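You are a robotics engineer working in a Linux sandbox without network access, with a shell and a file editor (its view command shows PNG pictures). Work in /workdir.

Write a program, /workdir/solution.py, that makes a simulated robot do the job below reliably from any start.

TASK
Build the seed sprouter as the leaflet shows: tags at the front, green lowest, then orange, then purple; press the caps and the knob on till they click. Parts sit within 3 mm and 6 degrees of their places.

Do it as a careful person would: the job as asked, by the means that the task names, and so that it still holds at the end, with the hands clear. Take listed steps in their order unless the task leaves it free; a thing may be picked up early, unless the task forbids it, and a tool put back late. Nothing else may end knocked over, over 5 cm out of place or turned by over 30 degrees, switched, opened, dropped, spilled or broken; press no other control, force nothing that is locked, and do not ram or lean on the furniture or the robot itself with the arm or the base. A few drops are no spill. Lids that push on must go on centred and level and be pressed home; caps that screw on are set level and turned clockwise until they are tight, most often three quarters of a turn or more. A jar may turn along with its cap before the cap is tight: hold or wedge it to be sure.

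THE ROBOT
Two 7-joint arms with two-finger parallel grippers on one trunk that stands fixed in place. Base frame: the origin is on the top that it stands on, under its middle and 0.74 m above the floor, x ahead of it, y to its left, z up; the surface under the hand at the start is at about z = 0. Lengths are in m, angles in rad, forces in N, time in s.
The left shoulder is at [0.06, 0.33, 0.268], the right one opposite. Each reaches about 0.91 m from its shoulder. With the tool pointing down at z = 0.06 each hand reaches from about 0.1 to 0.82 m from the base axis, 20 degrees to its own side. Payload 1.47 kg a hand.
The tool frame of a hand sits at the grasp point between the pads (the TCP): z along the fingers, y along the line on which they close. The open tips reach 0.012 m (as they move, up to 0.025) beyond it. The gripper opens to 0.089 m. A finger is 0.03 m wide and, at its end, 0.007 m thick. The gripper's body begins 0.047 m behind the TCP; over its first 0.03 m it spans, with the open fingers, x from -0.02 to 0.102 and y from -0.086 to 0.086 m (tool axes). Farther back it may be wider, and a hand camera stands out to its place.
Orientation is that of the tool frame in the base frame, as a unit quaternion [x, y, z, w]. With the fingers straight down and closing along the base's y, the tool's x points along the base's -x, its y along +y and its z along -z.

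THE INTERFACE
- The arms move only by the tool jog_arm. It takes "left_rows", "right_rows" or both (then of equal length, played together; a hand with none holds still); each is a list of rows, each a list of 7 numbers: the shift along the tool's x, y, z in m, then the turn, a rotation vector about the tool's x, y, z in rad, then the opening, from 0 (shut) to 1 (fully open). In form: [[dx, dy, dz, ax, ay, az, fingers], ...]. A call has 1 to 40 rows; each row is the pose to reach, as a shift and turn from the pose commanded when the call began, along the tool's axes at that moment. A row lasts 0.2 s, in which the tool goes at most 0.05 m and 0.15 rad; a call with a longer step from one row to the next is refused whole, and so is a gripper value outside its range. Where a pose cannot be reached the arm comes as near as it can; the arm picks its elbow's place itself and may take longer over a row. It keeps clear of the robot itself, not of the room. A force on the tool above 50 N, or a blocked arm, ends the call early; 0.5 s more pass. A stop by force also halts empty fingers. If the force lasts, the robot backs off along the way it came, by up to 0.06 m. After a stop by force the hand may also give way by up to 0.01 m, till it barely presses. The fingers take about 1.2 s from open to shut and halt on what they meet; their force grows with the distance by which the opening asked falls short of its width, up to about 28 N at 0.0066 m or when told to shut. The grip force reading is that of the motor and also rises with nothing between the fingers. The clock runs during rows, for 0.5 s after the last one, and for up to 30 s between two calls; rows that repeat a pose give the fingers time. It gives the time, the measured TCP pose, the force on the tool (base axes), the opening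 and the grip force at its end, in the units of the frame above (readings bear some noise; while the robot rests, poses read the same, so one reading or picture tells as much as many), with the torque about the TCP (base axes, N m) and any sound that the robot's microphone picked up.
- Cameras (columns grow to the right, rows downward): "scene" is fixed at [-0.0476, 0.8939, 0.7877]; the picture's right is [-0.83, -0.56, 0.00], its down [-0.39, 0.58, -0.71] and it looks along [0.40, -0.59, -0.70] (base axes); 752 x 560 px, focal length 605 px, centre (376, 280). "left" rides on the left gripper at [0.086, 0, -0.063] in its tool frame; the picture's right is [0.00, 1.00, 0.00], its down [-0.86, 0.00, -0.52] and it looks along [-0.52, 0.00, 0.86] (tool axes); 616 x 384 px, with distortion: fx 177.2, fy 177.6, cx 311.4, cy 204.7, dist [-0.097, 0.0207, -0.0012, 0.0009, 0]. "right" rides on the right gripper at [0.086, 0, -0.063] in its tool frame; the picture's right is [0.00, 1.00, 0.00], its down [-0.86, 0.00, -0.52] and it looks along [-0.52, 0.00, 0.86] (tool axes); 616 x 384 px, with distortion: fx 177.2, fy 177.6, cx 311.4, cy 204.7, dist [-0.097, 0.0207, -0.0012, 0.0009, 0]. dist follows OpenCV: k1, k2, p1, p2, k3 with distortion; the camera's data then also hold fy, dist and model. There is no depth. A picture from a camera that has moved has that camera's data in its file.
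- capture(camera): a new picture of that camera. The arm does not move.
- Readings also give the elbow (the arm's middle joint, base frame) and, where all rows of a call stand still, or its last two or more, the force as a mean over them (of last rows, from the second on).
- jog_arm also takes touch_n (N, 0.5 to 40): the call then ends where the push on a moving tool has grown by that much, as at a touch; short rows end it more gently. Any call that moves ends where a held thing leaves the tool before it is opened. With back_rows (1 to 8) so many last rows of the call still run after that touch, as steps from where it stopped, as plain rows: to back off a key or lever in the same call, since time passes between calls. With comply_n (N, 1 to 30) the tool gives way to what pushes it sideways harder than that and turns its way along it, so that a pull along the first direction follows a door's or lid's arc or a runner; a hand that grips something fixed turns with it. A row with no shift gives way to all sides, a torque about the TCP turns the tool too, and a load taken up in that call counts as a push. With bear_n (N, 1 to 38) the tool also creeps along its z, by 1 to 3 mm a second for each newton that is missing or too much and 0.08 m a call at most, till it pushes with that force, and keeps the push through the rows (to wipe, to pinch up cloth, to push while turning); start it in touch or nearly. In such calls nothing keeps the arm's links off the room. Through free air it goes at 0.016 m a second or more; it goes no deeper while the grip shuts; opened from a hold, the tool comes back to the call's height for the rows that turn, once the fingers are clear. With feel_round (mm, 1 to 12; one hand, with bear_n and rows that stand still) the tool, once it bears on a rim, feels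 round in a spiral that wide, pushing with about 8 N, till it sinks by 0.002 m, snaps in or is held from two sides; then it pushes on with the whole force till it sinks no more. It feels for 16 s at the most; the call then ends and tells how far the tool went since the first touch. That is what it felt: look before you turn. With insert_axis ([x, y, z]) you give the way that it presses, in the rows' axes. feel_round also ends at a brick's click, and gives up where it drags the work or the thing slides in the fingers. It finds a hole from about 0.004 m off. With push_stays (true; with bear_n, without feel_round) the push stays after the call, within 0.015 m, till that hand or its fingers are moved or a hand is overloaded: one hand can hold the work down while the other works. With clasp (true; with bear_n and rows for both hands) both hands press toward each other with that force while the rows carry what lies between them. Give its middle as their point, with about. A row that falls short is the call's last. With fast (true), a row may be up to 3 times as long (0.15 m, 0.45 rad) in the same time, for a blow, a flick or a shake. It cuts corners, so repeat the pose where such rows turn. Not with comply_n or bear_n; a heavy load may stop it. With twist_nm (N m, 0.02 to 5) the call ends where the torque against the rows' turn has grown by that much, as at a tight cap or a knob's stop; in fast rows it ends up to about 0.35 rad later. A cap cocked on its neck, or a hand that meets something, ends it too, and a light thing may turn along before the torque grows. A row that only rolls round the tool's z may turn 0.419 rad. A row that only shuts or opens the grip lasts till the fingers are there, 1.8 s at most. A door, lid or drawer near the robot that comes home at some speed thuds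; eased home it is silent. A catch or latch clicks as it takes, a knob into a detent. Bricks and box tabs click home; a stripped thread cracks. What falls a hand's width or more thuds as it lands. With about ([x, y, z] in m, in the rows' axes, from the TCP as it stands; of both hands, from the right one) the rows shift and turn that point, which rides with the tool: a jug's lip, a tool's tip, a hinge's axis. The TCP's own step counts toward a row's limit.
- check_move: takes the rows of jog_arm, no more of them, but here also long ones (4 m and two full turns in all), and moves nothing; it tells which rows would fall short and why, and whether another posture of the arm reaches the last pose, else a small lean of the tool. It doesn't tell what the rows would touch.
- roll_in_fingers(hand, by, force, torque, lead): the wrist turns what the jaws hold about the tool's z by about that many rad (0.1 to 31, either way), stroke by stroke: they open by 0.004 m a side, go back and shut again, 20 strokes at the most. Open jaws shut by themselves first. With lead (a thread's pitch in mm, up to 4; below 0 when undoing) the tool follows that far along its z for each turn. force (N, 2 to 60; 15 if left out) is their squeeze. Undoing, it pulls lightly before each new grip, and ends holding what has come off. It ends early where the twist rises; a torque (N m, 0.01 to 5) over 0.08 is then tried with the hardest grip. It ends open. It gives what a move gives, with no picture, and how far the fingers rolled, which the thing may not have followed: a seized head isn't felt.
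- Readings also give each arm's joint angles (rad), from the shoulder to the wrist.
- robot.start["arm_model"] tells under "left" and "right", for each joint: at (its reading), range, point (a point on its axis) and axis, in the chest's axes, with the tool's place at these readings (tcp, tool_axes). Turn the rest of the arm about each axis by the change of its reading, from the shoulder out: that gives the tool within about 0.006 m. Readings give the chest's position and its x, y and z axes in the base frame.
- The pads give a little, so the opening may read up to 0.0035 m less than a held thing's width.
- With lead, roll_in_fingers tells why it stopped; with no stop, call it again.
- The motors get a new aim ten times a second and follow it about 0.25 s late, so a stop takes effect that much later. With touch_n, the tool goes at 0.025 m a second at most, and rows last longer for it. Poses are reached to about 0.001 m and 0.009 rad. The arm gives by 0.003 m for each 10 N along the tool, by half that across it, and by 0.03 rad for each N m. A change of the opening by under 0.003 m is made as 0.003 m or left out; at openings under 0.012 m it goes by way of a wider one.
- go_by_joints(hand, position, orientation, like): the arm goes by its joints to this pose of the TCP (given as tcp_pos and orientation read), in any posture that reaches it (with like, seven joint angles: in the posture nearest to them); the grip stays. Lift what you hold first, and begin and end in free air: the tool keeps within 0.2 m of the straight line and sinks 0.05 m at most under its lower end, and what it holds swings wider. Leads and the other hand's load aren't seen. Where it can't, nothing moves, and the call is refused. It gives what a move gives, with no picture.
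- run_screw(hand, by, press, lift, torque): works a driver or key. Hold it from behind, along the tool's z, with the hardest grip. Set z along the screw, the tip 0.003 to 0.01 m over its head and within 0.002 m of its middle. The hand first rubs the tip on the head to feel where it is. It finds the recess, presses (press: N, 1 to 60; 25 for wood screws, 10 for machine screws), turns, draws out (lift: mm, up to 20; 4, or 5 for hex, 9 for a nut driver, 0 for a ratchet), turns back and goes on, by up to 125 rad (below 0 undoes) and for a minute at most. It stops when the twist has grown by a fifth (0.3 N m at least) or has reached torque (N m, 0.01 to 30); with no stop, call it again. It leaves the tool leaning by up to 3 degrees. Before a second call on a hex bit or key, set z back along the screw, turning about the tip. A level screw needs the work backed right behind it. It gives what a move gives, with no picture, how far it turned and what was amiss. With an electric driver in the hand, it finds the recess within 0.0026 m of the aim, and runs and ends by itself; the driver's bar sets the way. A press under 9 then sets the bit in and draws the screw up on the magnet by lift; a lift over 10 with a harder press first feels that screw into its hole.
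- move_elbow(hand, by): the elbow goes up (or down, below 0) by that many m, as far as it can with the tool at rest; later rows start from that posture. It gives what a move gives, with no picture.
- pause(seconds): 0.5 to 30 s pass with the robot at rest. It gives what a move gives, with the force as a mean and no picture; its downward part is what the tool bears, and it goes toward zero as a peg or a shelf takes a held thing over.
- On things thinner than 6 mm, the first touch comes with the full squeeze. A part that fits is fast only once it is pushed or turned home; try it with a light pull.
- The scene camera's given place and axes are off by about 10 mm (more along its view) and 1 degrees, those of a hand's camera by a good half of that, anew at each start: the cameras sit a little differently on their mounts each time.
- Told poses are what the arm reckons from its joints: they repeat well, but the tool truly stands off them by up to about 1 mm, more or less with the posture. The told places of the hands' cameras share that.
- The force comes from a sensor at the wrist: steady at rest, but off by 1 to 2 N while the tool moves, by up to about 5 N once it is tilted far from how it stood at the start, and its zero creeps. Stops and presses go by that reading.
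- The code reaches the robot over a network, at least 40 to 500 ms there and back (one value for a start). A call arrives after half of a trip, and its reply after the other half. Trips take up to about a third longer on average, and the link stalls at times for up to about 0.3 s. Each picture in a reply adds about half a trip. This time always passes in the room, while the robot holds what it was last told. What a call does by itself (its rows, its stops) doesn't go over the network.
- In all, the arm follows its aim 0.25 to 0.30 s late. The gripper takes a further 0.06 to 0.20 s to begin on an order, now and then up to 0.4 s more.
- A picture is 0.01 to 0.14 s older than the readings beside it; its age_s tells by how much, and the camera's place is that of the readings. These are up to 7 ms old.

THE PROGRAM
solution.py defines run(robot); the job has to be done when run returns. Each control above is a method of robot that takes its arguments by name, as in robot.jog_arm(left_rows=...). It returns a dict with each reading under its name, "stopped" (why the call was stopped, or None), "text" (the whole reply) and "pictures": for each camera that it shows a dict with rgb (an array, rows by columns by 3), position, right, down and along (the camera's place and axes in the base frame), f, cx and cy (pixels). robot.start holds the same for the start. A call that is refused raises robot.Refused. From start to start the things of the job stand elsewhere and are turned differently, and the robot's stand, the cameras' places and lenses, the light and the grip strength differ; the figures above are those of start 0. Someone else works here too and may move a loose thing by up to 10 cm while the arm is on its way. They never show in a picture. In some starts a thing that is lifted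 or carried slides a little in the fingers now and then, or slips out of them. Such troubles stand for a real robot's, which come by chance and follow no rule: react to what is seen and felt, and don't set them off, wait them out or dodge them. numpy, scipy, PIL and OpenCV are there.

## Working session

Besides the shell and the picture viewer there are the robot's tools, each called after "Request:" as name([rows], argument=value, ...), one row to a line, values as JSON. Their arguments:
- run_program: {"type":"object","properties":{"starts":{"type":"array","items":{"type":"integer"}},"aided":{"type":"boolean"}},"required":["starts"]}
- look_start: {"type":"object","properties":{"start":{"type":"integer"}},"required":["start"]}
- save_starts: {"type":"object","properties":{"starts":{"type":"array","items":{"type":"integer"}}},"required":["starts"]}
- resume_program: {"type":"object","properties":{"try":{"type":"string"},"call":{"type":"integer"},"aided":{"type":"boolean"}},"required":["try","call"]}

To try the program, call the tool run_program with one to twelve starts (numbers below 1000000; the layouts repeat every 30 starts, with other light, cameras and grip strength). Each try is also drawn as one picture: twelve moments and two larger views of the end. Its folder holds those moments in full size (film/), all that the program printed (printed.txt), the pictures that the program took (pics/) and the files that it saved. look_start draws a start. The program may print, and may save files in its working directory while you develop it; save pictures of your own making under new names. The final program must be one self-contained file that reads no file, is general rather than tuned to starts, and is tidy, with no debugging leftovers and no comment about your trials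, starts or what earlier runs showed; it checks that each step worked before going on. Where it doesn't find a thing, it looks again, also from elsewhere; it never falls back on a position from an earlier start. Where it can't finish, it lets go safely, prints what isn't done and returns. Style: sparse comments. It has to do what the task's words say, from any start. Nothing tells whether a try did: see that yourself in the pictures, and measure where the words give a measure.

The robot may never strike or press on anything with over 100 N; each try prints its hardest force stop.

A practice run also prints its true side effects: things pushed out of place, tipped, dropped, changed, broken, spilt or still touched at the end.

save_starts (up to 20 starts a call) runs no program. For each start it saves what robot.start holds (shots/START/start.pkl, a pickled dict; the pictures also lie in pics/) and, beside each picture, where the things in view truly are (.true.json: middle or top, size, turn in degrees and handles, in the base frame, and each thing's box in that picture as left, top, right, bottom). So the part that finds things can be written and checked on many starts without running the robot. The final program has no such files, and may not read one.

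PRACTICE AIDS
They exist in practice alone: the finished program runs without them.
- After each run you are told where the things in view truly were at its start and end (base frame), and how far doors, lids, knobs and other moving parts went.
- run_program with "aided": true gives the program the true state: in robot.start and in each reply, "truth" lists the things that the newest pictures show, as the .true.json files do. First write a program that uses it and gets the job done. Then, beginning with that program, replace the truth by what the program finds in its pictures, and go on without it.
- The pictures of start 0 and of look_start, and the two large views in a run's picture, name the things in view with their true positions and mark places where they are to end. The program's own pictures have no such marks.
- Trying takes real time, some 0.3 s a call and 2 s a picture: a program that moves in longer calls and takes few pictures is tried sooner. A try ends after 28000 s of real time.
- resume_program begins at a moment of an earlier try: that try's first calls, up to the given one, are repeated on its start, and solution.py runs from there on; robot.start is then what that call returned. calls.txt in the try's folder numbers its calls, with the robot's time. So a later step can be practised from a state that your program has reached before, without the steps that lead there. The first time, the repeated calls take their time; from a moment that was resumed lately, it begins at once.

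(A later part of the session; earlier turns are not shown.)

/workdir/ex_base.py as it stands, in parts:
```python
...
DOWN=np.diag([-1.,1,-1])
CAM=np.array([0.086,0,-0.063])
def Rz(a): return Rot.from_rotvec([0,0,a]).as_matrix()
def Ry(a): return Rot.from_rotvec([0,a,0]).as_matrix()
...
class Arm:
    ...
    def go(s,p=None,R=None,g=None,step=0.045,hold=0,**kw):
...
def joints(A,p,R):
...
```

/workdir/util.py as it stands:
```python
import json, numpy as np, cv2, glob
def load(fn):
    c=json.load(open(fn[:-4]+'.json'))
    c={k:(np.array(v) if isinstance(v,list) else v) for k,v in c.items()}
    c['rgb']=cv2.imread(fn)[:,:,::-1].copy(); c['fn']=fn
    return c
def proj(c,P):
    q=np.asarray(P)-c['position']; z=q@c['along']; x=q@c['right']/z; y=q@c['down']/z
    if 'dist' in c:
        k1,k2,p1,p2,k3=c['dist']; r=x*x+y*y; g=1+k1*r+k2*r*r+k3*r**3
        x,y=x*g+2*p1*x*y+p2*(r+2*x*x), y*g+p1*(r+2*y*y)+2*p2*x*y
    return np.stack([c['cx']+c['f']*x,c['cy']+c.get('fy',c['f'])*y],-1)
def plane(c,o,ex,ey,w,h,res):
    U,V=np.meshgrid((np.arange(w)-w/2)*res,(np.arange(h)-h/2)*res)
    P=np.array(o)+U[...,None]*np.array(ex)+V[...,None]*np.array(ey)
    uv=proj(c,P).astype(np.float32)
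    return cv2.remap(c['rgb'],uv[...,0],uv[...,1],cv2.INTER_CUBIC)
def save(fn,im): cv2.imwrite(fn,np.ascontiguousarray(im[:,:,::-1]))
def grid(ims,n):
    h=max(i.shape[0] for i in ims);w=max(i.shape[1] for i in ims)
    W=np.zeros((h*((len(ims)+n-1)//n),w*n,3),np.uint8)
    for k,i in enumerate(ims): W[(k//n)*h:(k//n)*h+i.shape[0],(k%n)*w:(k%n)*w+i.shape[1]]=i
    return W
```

View /workdir/v/a.png

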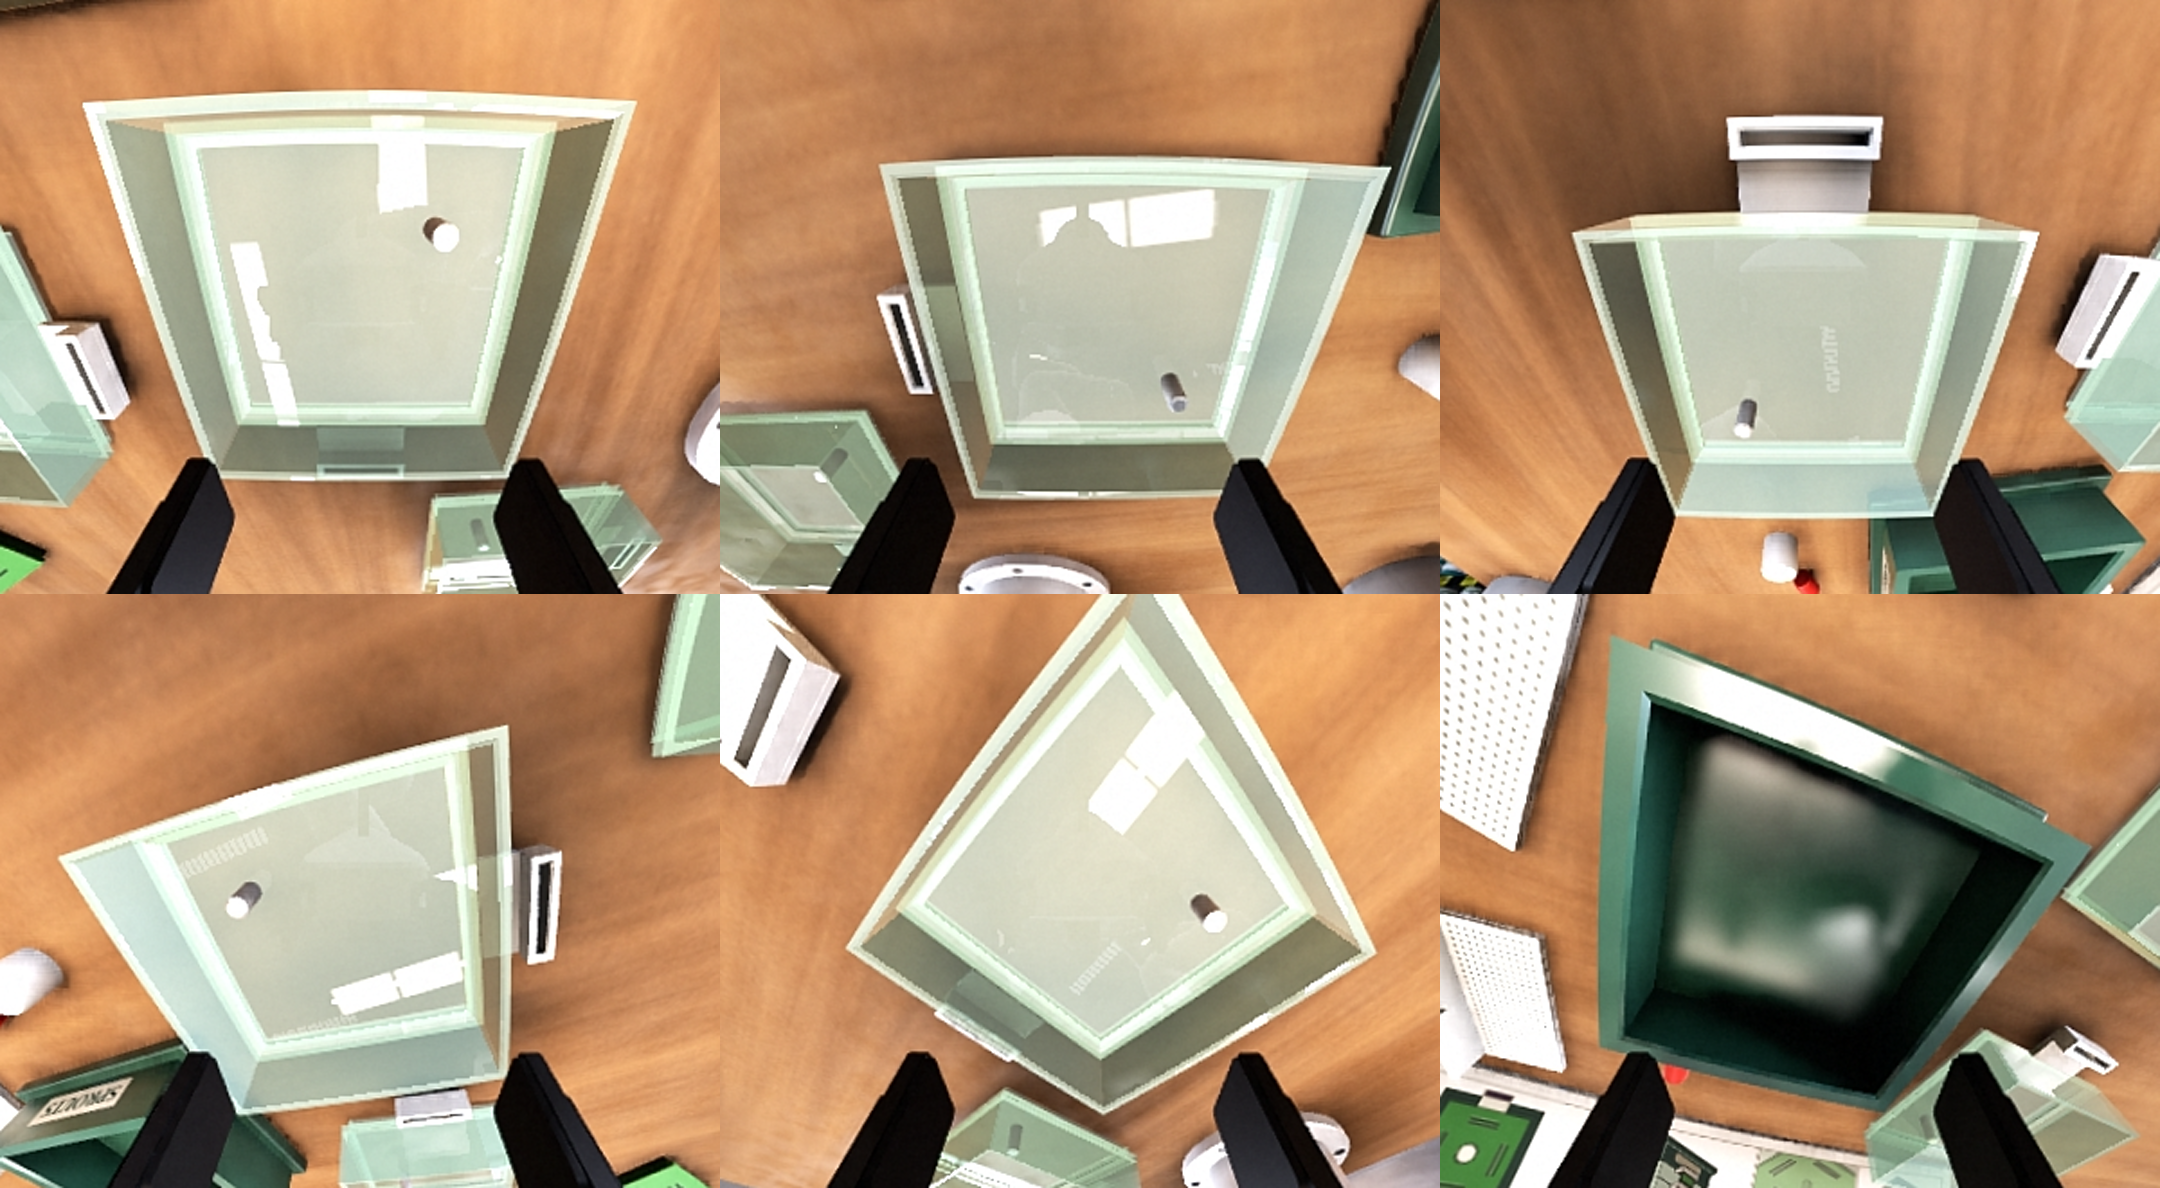

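View /workdir/v/b.png

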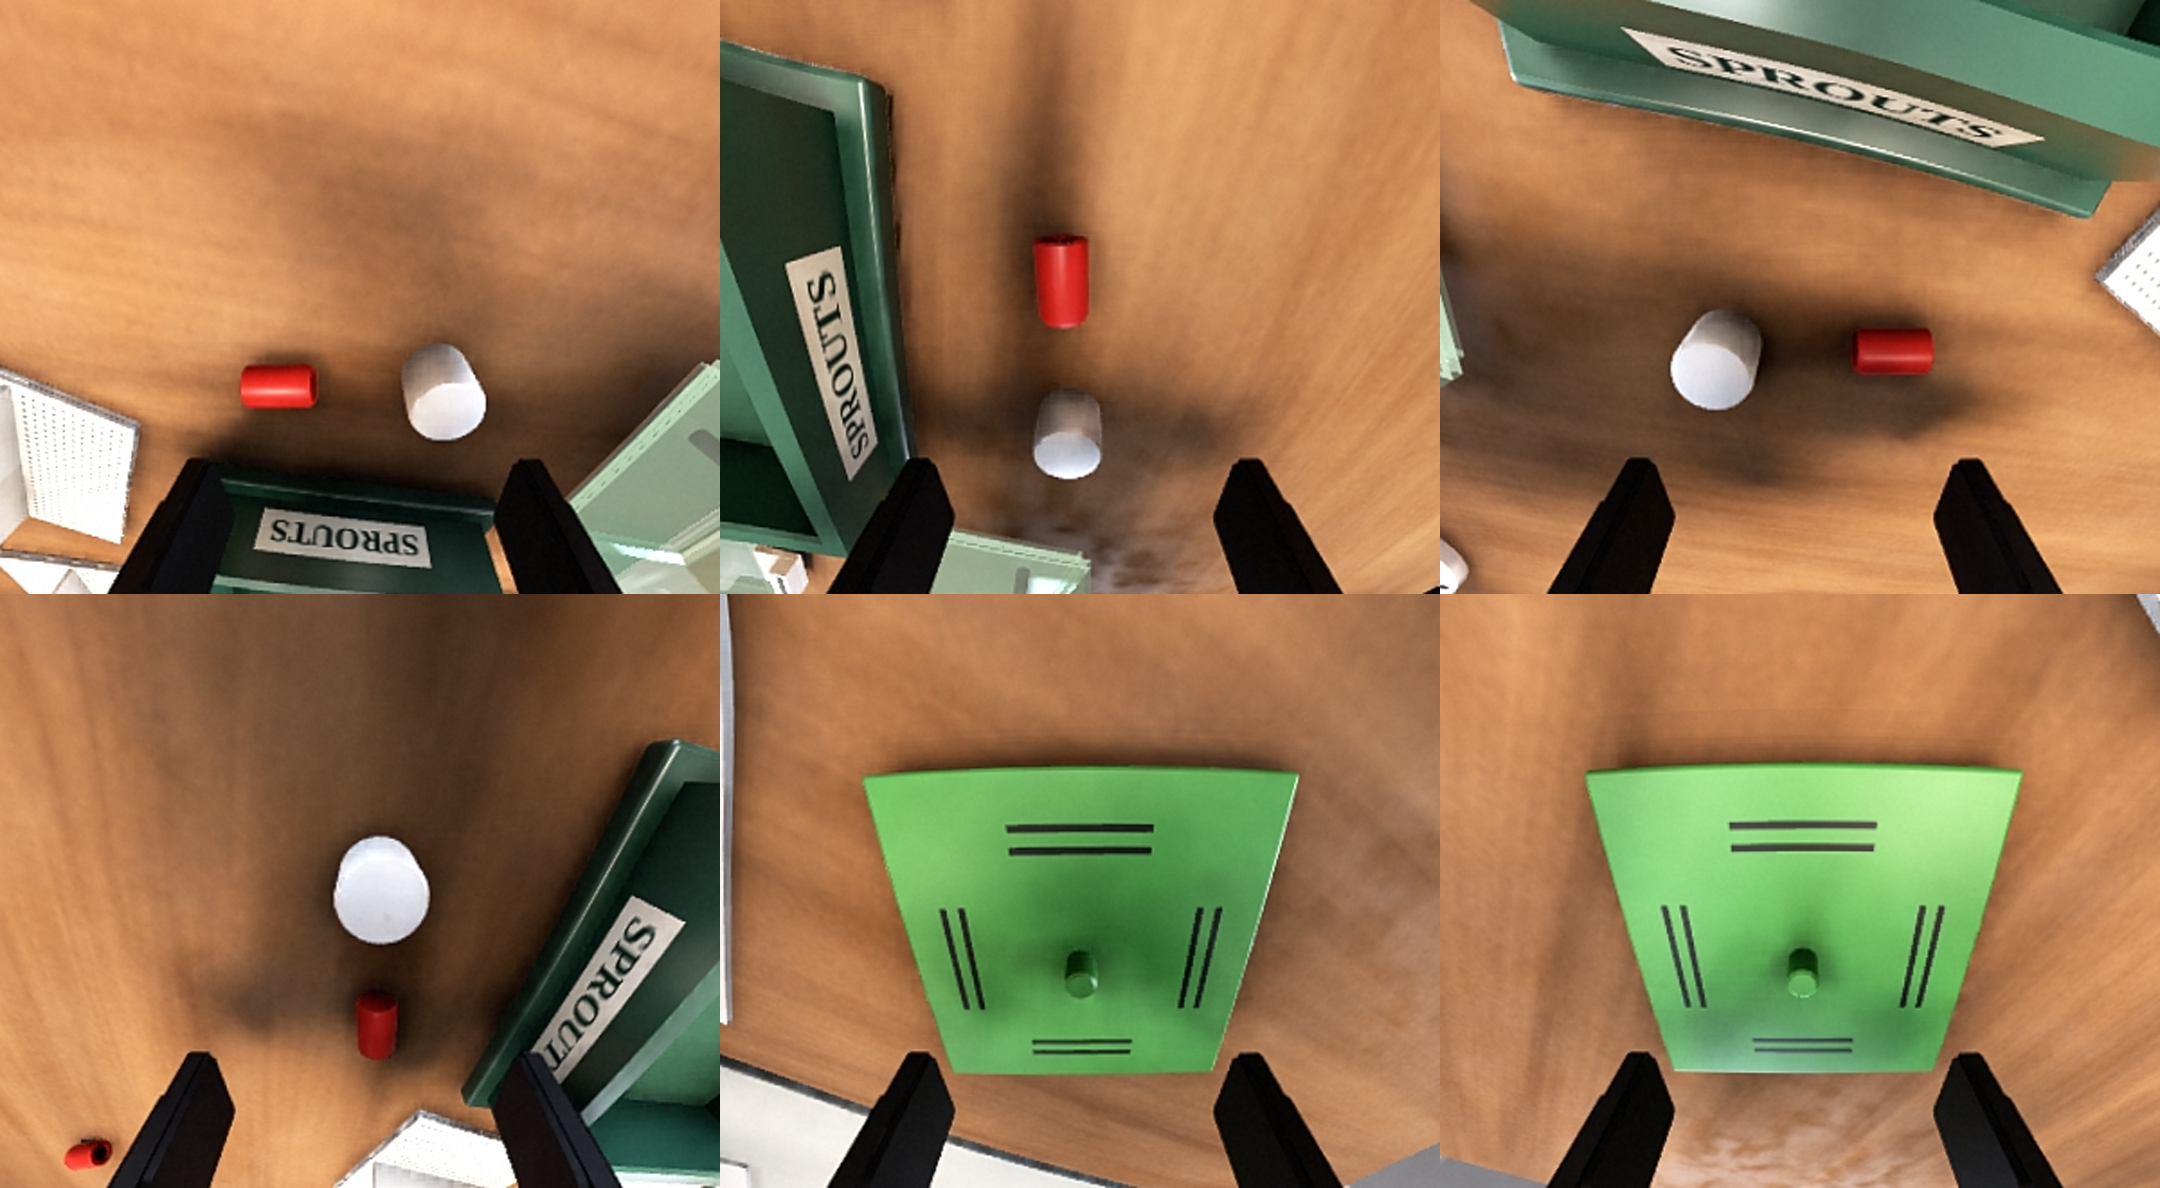

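View /workdir/v/c.png

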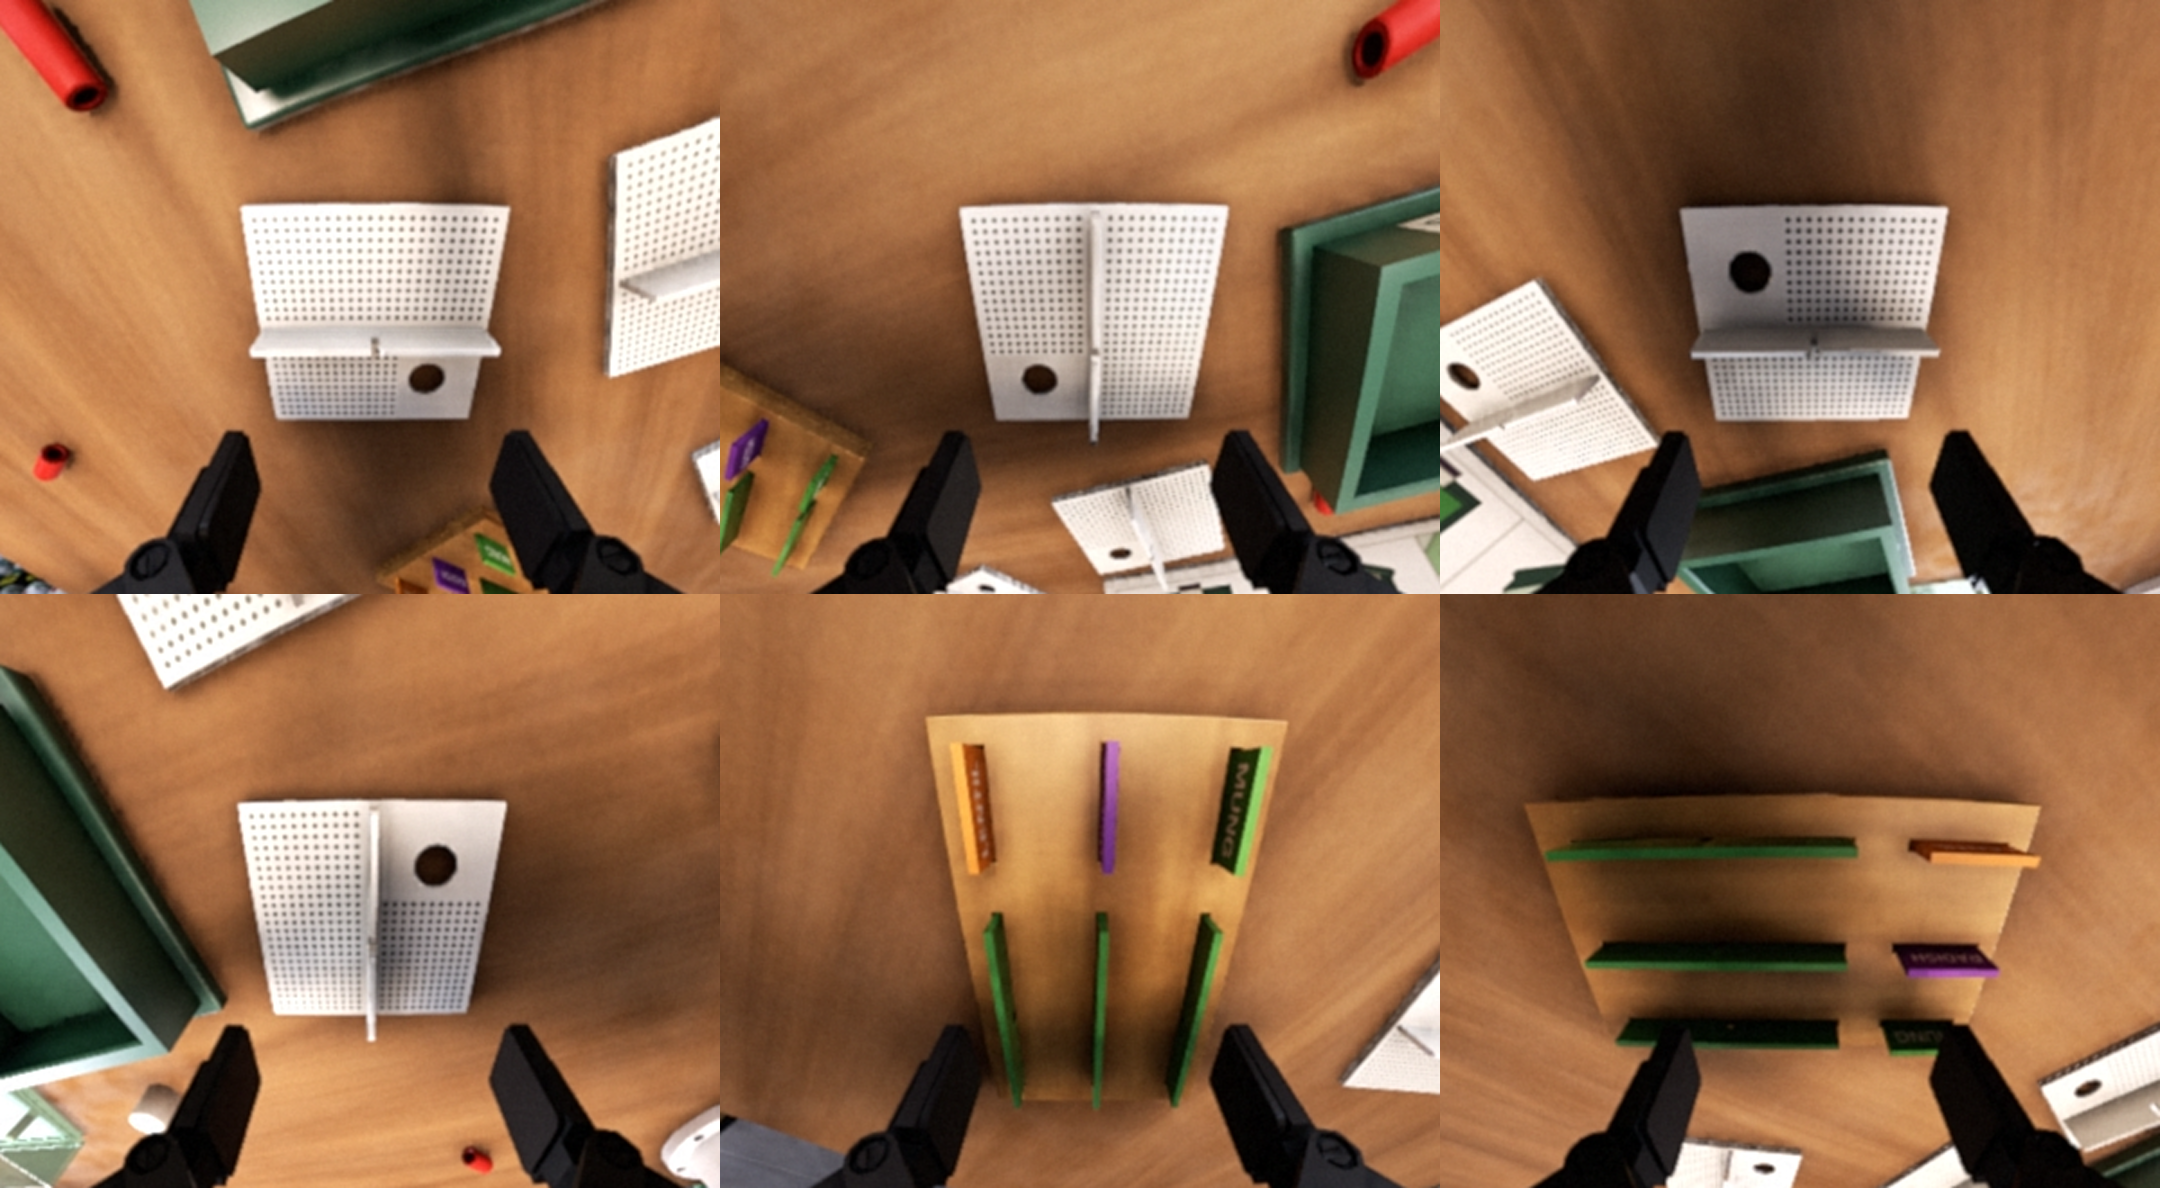

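```bash
cd /workdir; cat runs/005_start1/pics/085_right.json; echo; cat runs/005_start1/pics/006_left.json; echo; cat > cal0.py <<'E'
from util import *
from scipy.optimize import least_squares
from scipy.spatial.transform import Rotation as Rot
np.set_printoptions(precision=4,suppress=True,linewidth=160)
fs=sorted(glob.glob('runs/005_start1/pics/*_[lr]*.png'))[2:]
C=[load(f) for f in fs]
def px(k,pts): return (np.array(pts,float)-[720*(k%3),594*(k//3)]+.5)/1.8-.5+[110,0]
def corr(c,x):
    R=np.c_[c['right'],c['down'],c['along']];d=dict(c);d['position']=c['position']+R@x[:3]
    R=R@Rot.from_rotvec(x[3:6]).as_matrix();d['right'],d['down'],d['along']=R.T;d['f']=c['f']*(1+x[6]);d['fy']=c['fy']*(1+x[6]);return d
def sq(p,h,z):
    a=p[2]+np.pi/4+np.arange(4)*np.pi/2;return np.c_[p[0]+h*2**.5*np.cos(a),p[1]+h*2**.5*np.sin(a),[z]*4]
obsL=[(0,px(0,[(83,103),(637,101),(513,477),(209,478)])),(1,px(1,[(880,164),(1391,168),(974,497)])),(2,px(2,[(1572,233),(2039,232),(1932,517),(1676,517)])),(3,px(3,[(58,858),(508,726),(510,1079)])),(4,px(4,[(846,949),(1103,1114),(1377,952)]))]
obsR=[(15,px(0,[(241,206),(510,206),(469,419),(276,419)])),(16,px(1,[(960,206),(1229,206),(1189,419),(995,419)])),(17,px(2,[(1679,208),(1948,207),(1908,420),(1715,420)])),(18,px(3,[(237,802),(507,802),(467,1014),(273,1014)]))]
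if __name__=='__main__':
  for obs,p0,h,z in((obsL,[.2945,.2456,np.radians(173)],.058,.042),(obsR,[.342,-.078,np.radians(-107)],.051,.006)):
   for wf in (1e4,1):
    def res(x):
        r=[]
        for k,u in obs:
            v=proj(corr(C[k],x),sq(x[7:],h,z));r+=[(v[np.argmin(np.linalg.norm(v-a,axis=1))]-a) for a in u]
        return np.r_[np.concatenate(r),x[6]*wf,x[3:6]*20]
    r=least_squares(res,np.r_[np.zeros(7),p0],x_scale=.01);print(r.x,np.sqrt(np.mean(r.fun**2)))
E
python3 cal0.py
```

```text
{"position": [0.3584, -0.0244, 0.1295], "right": [0.9559, -0.2939, -0.0021], "down": [-0.2502, -0.8175, 0.5187], "along": [-0.1542, -0.4953, -0.855], "f": 177.2, "cx": 311.4, "cy": 204.7, "fy": 177.6, "dist": [-0.097, 0.0207, -0.0012, 0.0009, 0], "model": "radial", "age_s": 0.03}
{"position": [0.2896, 0.2026, 0.133], "right": [-0.9924, 0.1233, 0.0046], "down": [0.1078, 0.8483, 0.5185], "along": [0.0601, 0.515, -0.8551], "f": 177.2, "cx": 311.4, "cy": 204.7, "fy": 177.6, "dist": [-0.097, 0.0207, -0.0012, 0.0009, 0], "model": "radial", "age_s": 0.046}
[ 0.0013 -0.005   0.0094 -0.0109 -0.0124  0.0162  0.      0.2949  0.245   2.9981] 0.8230435273654012
[ 0.0013 -0.0053  0.0086 -0.014  -0.0119  0.0153  0.009   0.2949  0.2449  2.9991] 0.81640643512008
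[-0.0038  0.004  -0.0064  0.0166 -0.0051 -0.0017  0.      0.3416 -0.0784 -1.8684] 0.28886601988839794
[-0.0038  0.0032 -0.0119  0.0096 -0.0046 -0.0015  0.0399  0.3417 -0.0784 -1.8686] 0.2181260970271395
```

```bash
cd /workdir; mkdir -p src; cat > src/00_geom.py <<'E'
"""Builds the three-storey seed sprouter. Poses are 4 x 4 matrices in the base frame."""
import cv2
import numpy as np
from scipy.spatial.transform import Rotation

MM = 0.001
PI = np.pi
DEG = PI / 180
EX, EY, EZ = np.eye(3)
inv = np.linalg.inv
norm = np.linalg.norm


def wrap(angle, period=2 * PI):
    return (angle + period / 2) % period - period / 2


def shift(x=0.0, y=0.0, z=0.0):
    T = np.eye(4)
    T[:3, 3] = x, y, z
    return T


def turn(vector):
    T = np.eye(4)
    T[:3, :3] = cv2.Rodrigues(np.asarray(vector, float))[0]
    return T


def twist(v):
    return shift(*v[:3]) @ turn(v[3:6])


def untwist(T):
    return np.r_[T[:3, 3], Rotation.from_matrix(T[:3, :3]).as_rotvec()]


def flat(x, y, z, yaw):
    return shift(x, y, z) @ turn(EZ * yaw)


def yaw_of(T):
    return np.arctan2(T[1, 0], T[0, 0])


def apply(T, points):
    return np.asarray(points) @ T[:3, :3].T + T[:3, 3]


def raised(T, height):
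    return shift(z=height) @ T


def gap(A, B):
    v = untwist(inv(A) @ B)
    return norm(v[:3]), norm(v[3:])


def box(x0, x1, y0, y1, z0, z1):
    """Corners of a box whose bounds are given in mm."""
    return np.array([[x, y, z] for x in (x0, x1) for y in (y0, y1) for z in (z0, z1)]) * MM


def slab(half, z0, z1):
    return box(-half, half, -half, half, z0, z1)


def cylinder(radius, z0, z1, x=0.0, y=0.0):
    a = np.arange(32) * PI / 16
    return np.vstack([np.c_[x + radius * np.cos(a), y + radius * np.sin(a), np.full(32, z)]
                      for z in (z0, z1)]) * MM
E
cat ex_base.py > solution.py; cat >> solution.py <<'E'
def run(robot):
    L=Arm(robot,'left');Rr=Arm(robot,'right')
    def pick(A,p,yaw,g):
        R=Rz(np.radians(yaw))@DOWN
        joints(A,np.array([*p[:2],0.2]),R);A.go([*p[:2],p[2]+0.04],R,g=g,hold=6);robot.capture(camera=A.side)
        A.go(p,R,touch_n=5);A.go(g=0);robot.capture(camera=A.side);A.go([*p[:2],0.2],R,hold=3);robot.capture(camera=A.side)
        return R
    def back(A,p,R,g):
        joints(A,np.array([*p[:2],0.2]),R);A.go([*p[:2],p[2]+0.02],R,hold=2);A.go([*p[:2],p[2]+0.02],R,hold=2);o=A.go(np.array(p)-[0,0,.004],R,touch_n=4,step=.003);print(o['text'][:200]);A.go(g=g);A.go([*p[:2],0.2],R)
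    # right camera looks along +y
    Rv=Rz(np.pi/2)@Ry(-np.radians(50))@DOWN
    joints(Rr,np.array([0.33,-0.1,0.25])-Rv@CAM,Rv)
    a=np.radians(173);c=np.array([.2945,.2456,0]);p=c+Rz(a)@[0,.0568,.042+.008]
    R=pick(L,p,173,0.3)
    for y,z in((0,0.3),(-90,0.3),(-90,0.34)):
        R2=Rz(np.radians(y))@DOWN;R2=Rz(np.pi)@R2
        joints(L,np.array([0.33,0.075,z])-R2@R.T@np.r_[(c-p)[:2],0],R2);robot.capture(camera='right')
    back(L,p,R,0.3)
    p=np.array([.656,.403,.036]);R=pick(L,p,121,0.3)
    for z in(0.286,0.33): joints(L,np.array([0.33,0.075,z]),Rz(-np.pi/2)@DOWN);robot.capture(camera='right')
    back(L,p,R,0.3)
    joints(L,np.array([0.4,0.45,0.2]),Rz(2)@DOWN)
    for g in(1,0.5,0.25,0):
        L.go([0.4,0.45,0.04],g=g,hold=6);L.go([0.4,0.45,0.0],touch_n=3,step=0.003)
    L.go([0.4,0.45,0.3])
    Rv=Rz(-np.pi/2)@Ry(-np.radians(40))@DOWN
    joints(Rr,np.array([0.33,-0.3,0.25]),Rz(1)@DOWN)
    joints(L,np.array([0.33,0.1,0.25])-Rv@CAM,Rv)
    p=np.array([.342,-.078,.037]);R=pick(Rr,p,163,0.3)
    for y,z in((90,0.287),(180,0.267),(180,0.33)): joints(Rr,np.array([0.33,-0.05,z]),Rz(np.radians(y))@DOWN);robot.capture(camera='left')
    back(Rr,p,R,0.3)
    p=np.array([.393,-.35,.046]);R=pick(Rr,p,124,0.25)
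    for y,z in((180,0.28),): joints(Rr,np.array([0.33,-0.05,z]),Rz(np.radians(y))@DOWN);robot.capture(camera='left')
    back(Rr,p,R,0.25)
E
```

```text
(no output)
```

Request:
run_program(starts=[1])

```text
start 1: the program ran to its end; ended at 143 s after 87 calls; force stops 0; side effects: none; picture: runs/006_start1/film.png
truly, at the start (base frame, m): sprouter basin middle [0.393, 0.078, 0.023], turned -90.0 degrees; sprouting tray middle [0.296, 0.258, 0.021], turned 173.0 degrees; seed sieve middle [0.342, -0.078, 0.014], turned -107.0 degrees; sieve divider middle [0.359, -0.372, 0.017], turned -56.0 degrees; mung tag middle [0.378, -0.256, 0.019], turned -56.0 degrees; sprouting tray middle [0.475, 0.246, 0.021], turned -100.0 degrees; seed sieve middle [0.585, -0.251, 0.014], turned 115.0 degrees; sieve divider middle [0.393, -0.35, 0.017], turned -56.0 degrees; lentil tag middle [0.311, -0.3, 0.019], turned -56.0 degrees; seed sieve middle [0.499, -0.085, 0.014], turned -87.0 degrees; sieve divider middle [0.426, -0.328, 0.017], turned -56.0 degrees; radish tag middle [0.344, -0.278, 0.019], turned -56.0 degrees; sprouting tray middle [0.203, 0.432, 0.021], turned -94.0 degrees; sprouter lid middle [0.656, 0.403, 0.013], turned 121.0 degrees; siphon cap middle [0.121, -0.104, 0.008], turned -148.0 degrees; siphon cap middle [0.271, 0.044, 0.008], turned 102.0 degrees
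truly, at the end (base frame, m): sprouter basin middle [0.393, 0.078, 0.023], turned -90.0 degrees; sprouting tray middle [0.296, 0.257, 0.021], turned 173.0 degrees; seed sieve middle [0.342, -0.077, 0.014], turned -107.0 degrees; sieve divider middle [0.359, -0.372, 0.017], turned -56.0 degrees; mung tag middle [0.378, -0.256, 0.019], turned -56.0 degrees; sprouting tray middle [0.475, 0.246, 0.021], turned -100.0 degrees; seed sieve middle [0.585, -0.251, 0.014], turned 115.0 degrees; sieve divider middle [0.392, -0.35, 0.017], turned -56.0 degrees; lentil tag middle [0.311, -0.3, 0.019], turned -56.0 degrees; seed sieve middle [0.499, -0.085, 0.014], turned -87.0 degrees; sieve divider middle [0.426, -0.328, 0.017], turned -56.0 degrees; radish tag middle [0.344, -0.278, 0.019], turned -56.0 degrees; sprouting tray middle [0.203, 0.432, 0.021], turned -94.0 degrees; sprouter lid middle [0.655, 0.404, 0.013], turned 115.0 degrees; siphon cap middle [0.121, -0.104, 0.008], turned -148.0 degrees; siphon cap middle [0.271, 0.044, 0.008], turned 102.0 degrees
force: [0.0, 0.3, -0.1]
left_ft_torque: [-0.04, -0.02, -0.01]
left_gripper_width: 0.0
le
right err [0. 0. 0.] [0. 0. 0.] None F [0.1, -0.1, 0.0] w 0.0268 q [0.672, 0.093, 0.056, 2.583, -0.014, 0.466, 1.03] t 118.7 []
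right err [ 0.  -0.2  0.6] [ 0.0003  0.002  -0.0024] None F [0.1, 0.3, -0.1] w 0.0268 q [0.654, -0.276, 0.068, 2.407, 0.024, 1.011, 1.007] t 120.4 []
right J err [0. 0. 0.] [ 0.0045 -0.0001  0.0009] None F [0.2, 0.1, -0.2] q [-0.04 -0.44 -0.02  2.55 -0.01  1.03  0.92] [-0.01  0.    0.   -0.    0.01  0.   -0.01] t 123.0 2.1
right err [0.1 0.  0.2] [-0.0053  0.0028  0.0036] None F [0.0, 0.1, -0.1] w 0.022 q [-0.052, -0.192, -0.005, 2.709, -0.009, 0.628, 0.925] t 126.3 []
right err [-0.3  0.1 -0.2] [-0.0019 -0.0035 -0.0054] None F [0.2, 0.1, 0.2] w 0.022 q [-0.052, -0.065, -0.007, 2.74, -0.003, 0.461, 0.927] t 129.0 []
right err [ 0.4 -0.9  0. ] [0. 0. 0.] None F [0.0, 0.1, 0.0] w 0.0028 q [-0.054, -0.063, -0.009, 2.74, -0.003, 0.461, 0.923] t 130.5 []
right err [0.2 0.2 0.1] [ 0.0018 -0.0009  0.0036] None F [0.1, 0.2, -0.1] w 0.0028 q [-0.056, -0.436, -0.005, 2.545, 0.0, 1.031, 0.913] t 133.0 []
refused [ 0.33 -0.05  0.28] [ 0.79 -0.3   0.01  2.2   0.    1.24  0.8 ] it found no way there; nothing moved
right J err [0.2 0.2 0.1] [ 0.0018 -0.0009  0.0036] None F [0.3, 0.1, -0.1] q [-0.04 -0.44 -0.02  2.55 -0.01  1.03  0.92] [-0.02  0.    0.01 -0.    0.01 -0.   -0.01] t 134.8 1.5
right err [-0.3 -0.3  0.1] [-0.0019 -0.0035 -0.0054] None F [0.2, 0.1, 0.1] w 0.0028 q [-0.063, -0.134, 0.002, 2.731, -0.002, 0.543, 0.923] t 136.5 []
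right err [-0.3 -0.3 -0.1] [-0.0034  0.0063  0.0036] None F [0.0, 0.1, 0.0] w 0.0028 q [-0.063, -0.129, 0.003, 2.724, -0.009, 0.552, 0.922] t 137.9 []
right err [ 0.7 -0.6 10.8] [-0.0019 -0.0035  0.0036] stopped in row 6 (right hand): the force on the tool changed by as much as was asked; the commanded pose now lies on the row's line, as far along as the tool got F [0.1, 0.1, 0.4] w 0.0028 q [-0.063, -0.086, 0.002, 2.735, -0.003, 0.49, 0.916] t 139.8 []
clock: 139.8
left_tcp_pos: [0.3302, -0.0064, 0.2574]
left_orientation: [0.665, 0.665, -0.241, 0.241]
left_wrist_force: [0.2, 0.3, -0.2]
left_ft_torque: [-0.06, 0.0, -0.02]
left_gripper_width: 0.0
left
right err [0. 0. 0.] [0. 0. 0.] None F [0.3, 0.2, -0.1] w 0.022 q [-0.063, -0.086, 0.002, 2.735, -0.003, 0.49, 0.916] t 141.2 []
right err [-0.2  0.  -0.1] [ 0.0018 -0.0009 -0.0036] None F [0.1, 0.1, -0.1] w 0.022 q [-0.066, -0.436, 0.005, 2.546, 0.005, 1.031, 0.916] t 142.8 []
```

```bash
cd /workdir; grep -E "refused|no ik|stopped" runs/006_start1/printed.txt | sed 's/(.*got//; s/q \[.*//'; grep -o "w 0.0[0-9]*" runs/006_start1/printed.txt | uniq | tr '\n' ' '; python3 -c "
from util import *
fs=sorted(glob.glob('runs/006_start1/pics/*_[lr]*.png'))[2:]
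print(len(fs),[f[-13:] for f in fs])
ims=[load(f)['rgb'][:,90:530] for f in fs]
save('v/a.png',grid(ims,5))
"
```

```text
refused [0.33   0.0182 0.3   ] [ 0.82 -0.23  0.04  2.07  0.01  1.3   0.85] it found no way there; nothing moved
left err [ 0.4 -0.3  3.8] [-0.0027 -0.0119  0.0001] stopped in row 9  F [-0.4, 0.7, 0.5] w 0.0028 
left err [ 0.4  0.5 10.2] [0.0055 0.0015 0.0004] stopped in row 8  F [-0.2, 0.6, 1.1] w 0.01 
left err [ 1.1  0.2 12.7] [ 0.0006 -0.0028 -0.    ] stopped in row 12  F [-0.4, 0.2, 1.1] w 0.0888 
left err [-0.1 -0.1 24.3] [0. 0. 0.] stopped in row 8  F [-0.7, 0.4, 1.4] w 0.044 
left err [ 0.7  0.3 25.6] [0. 0. 0.] stopped in row 7  F [-0.5, 0.6, 0.5] w 0.022 
left err [-0.5  0.1 24.6] [0. 0. 0.] stopped in row 7  F [-0.6, 0.1, 1.1] w 0.0 
refused [ 0.342 -0.078  0.2  ] [ 0.73 -0.27  0.    2.41  0.    1.01  1.02] it found no way there; nothing moved
refused [ 0.33  -0.05   0.287] [ 0.81 -0.3  -0.    2.18 -0.    1.26  2.38] it found no way there; nothing moved
refused [ 0.33  -0.05   0.267] [ 0.79 -0.29  0.01  2.23  0.    1.21  0.8 ] it found no way there; nothing moved
refused [ 0.33 -0.05  0.33] [ 0.79 -0.31  0.01  2.06  0.    1.39  0.8 ] it found no way there; nothing moved
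refused [ 0.342 -0.078  0.2  ] [ 0.73 -0.27  0.    2.41  0.    1.01  1.02] it found no way there; nothing moved
right err [0.2 0.6 3.8] [-0.0003 -0.002   0.0078] stopped in row 9  F [0.0, -0.2, 0.8] w 0.0028 
refused [ 0.33 -0.05  0.28] [ 0.79 -0.3   0.01  2.2   0.    1.24  0.8 ] it found no way there; nothing moved
right err [ 0.7 -0.6 10.8] [-0.0019 -0.0035  0.0036] stopped in row 6  F [0.1, 0.1, 0.4] w 0.0028 
w 0.0268 w 0.0028 w 0.0268 w 0.01 w 0.0268 w 0.0888 w 0.044 w 0.022 w 0.0 w 0.0264 w 0.0028 w 0.0268 w 0.022 w 0.0028 w 0.022 21 ['/006_left.png', '/009_left.png', '/012_left.png', '014_right.png', '016_right.png', '018_right.png', '/030_left.png', '/034_left.png', '/036_left.png', '039_right.png', '041_right.png', '069_right.png', '073_right.png', '076_right.png', '/078_left.png', '/080_left.png', '/082_left.png', '093_right.png', '096_right.png', '099_right.png', '/101_left.png']
```

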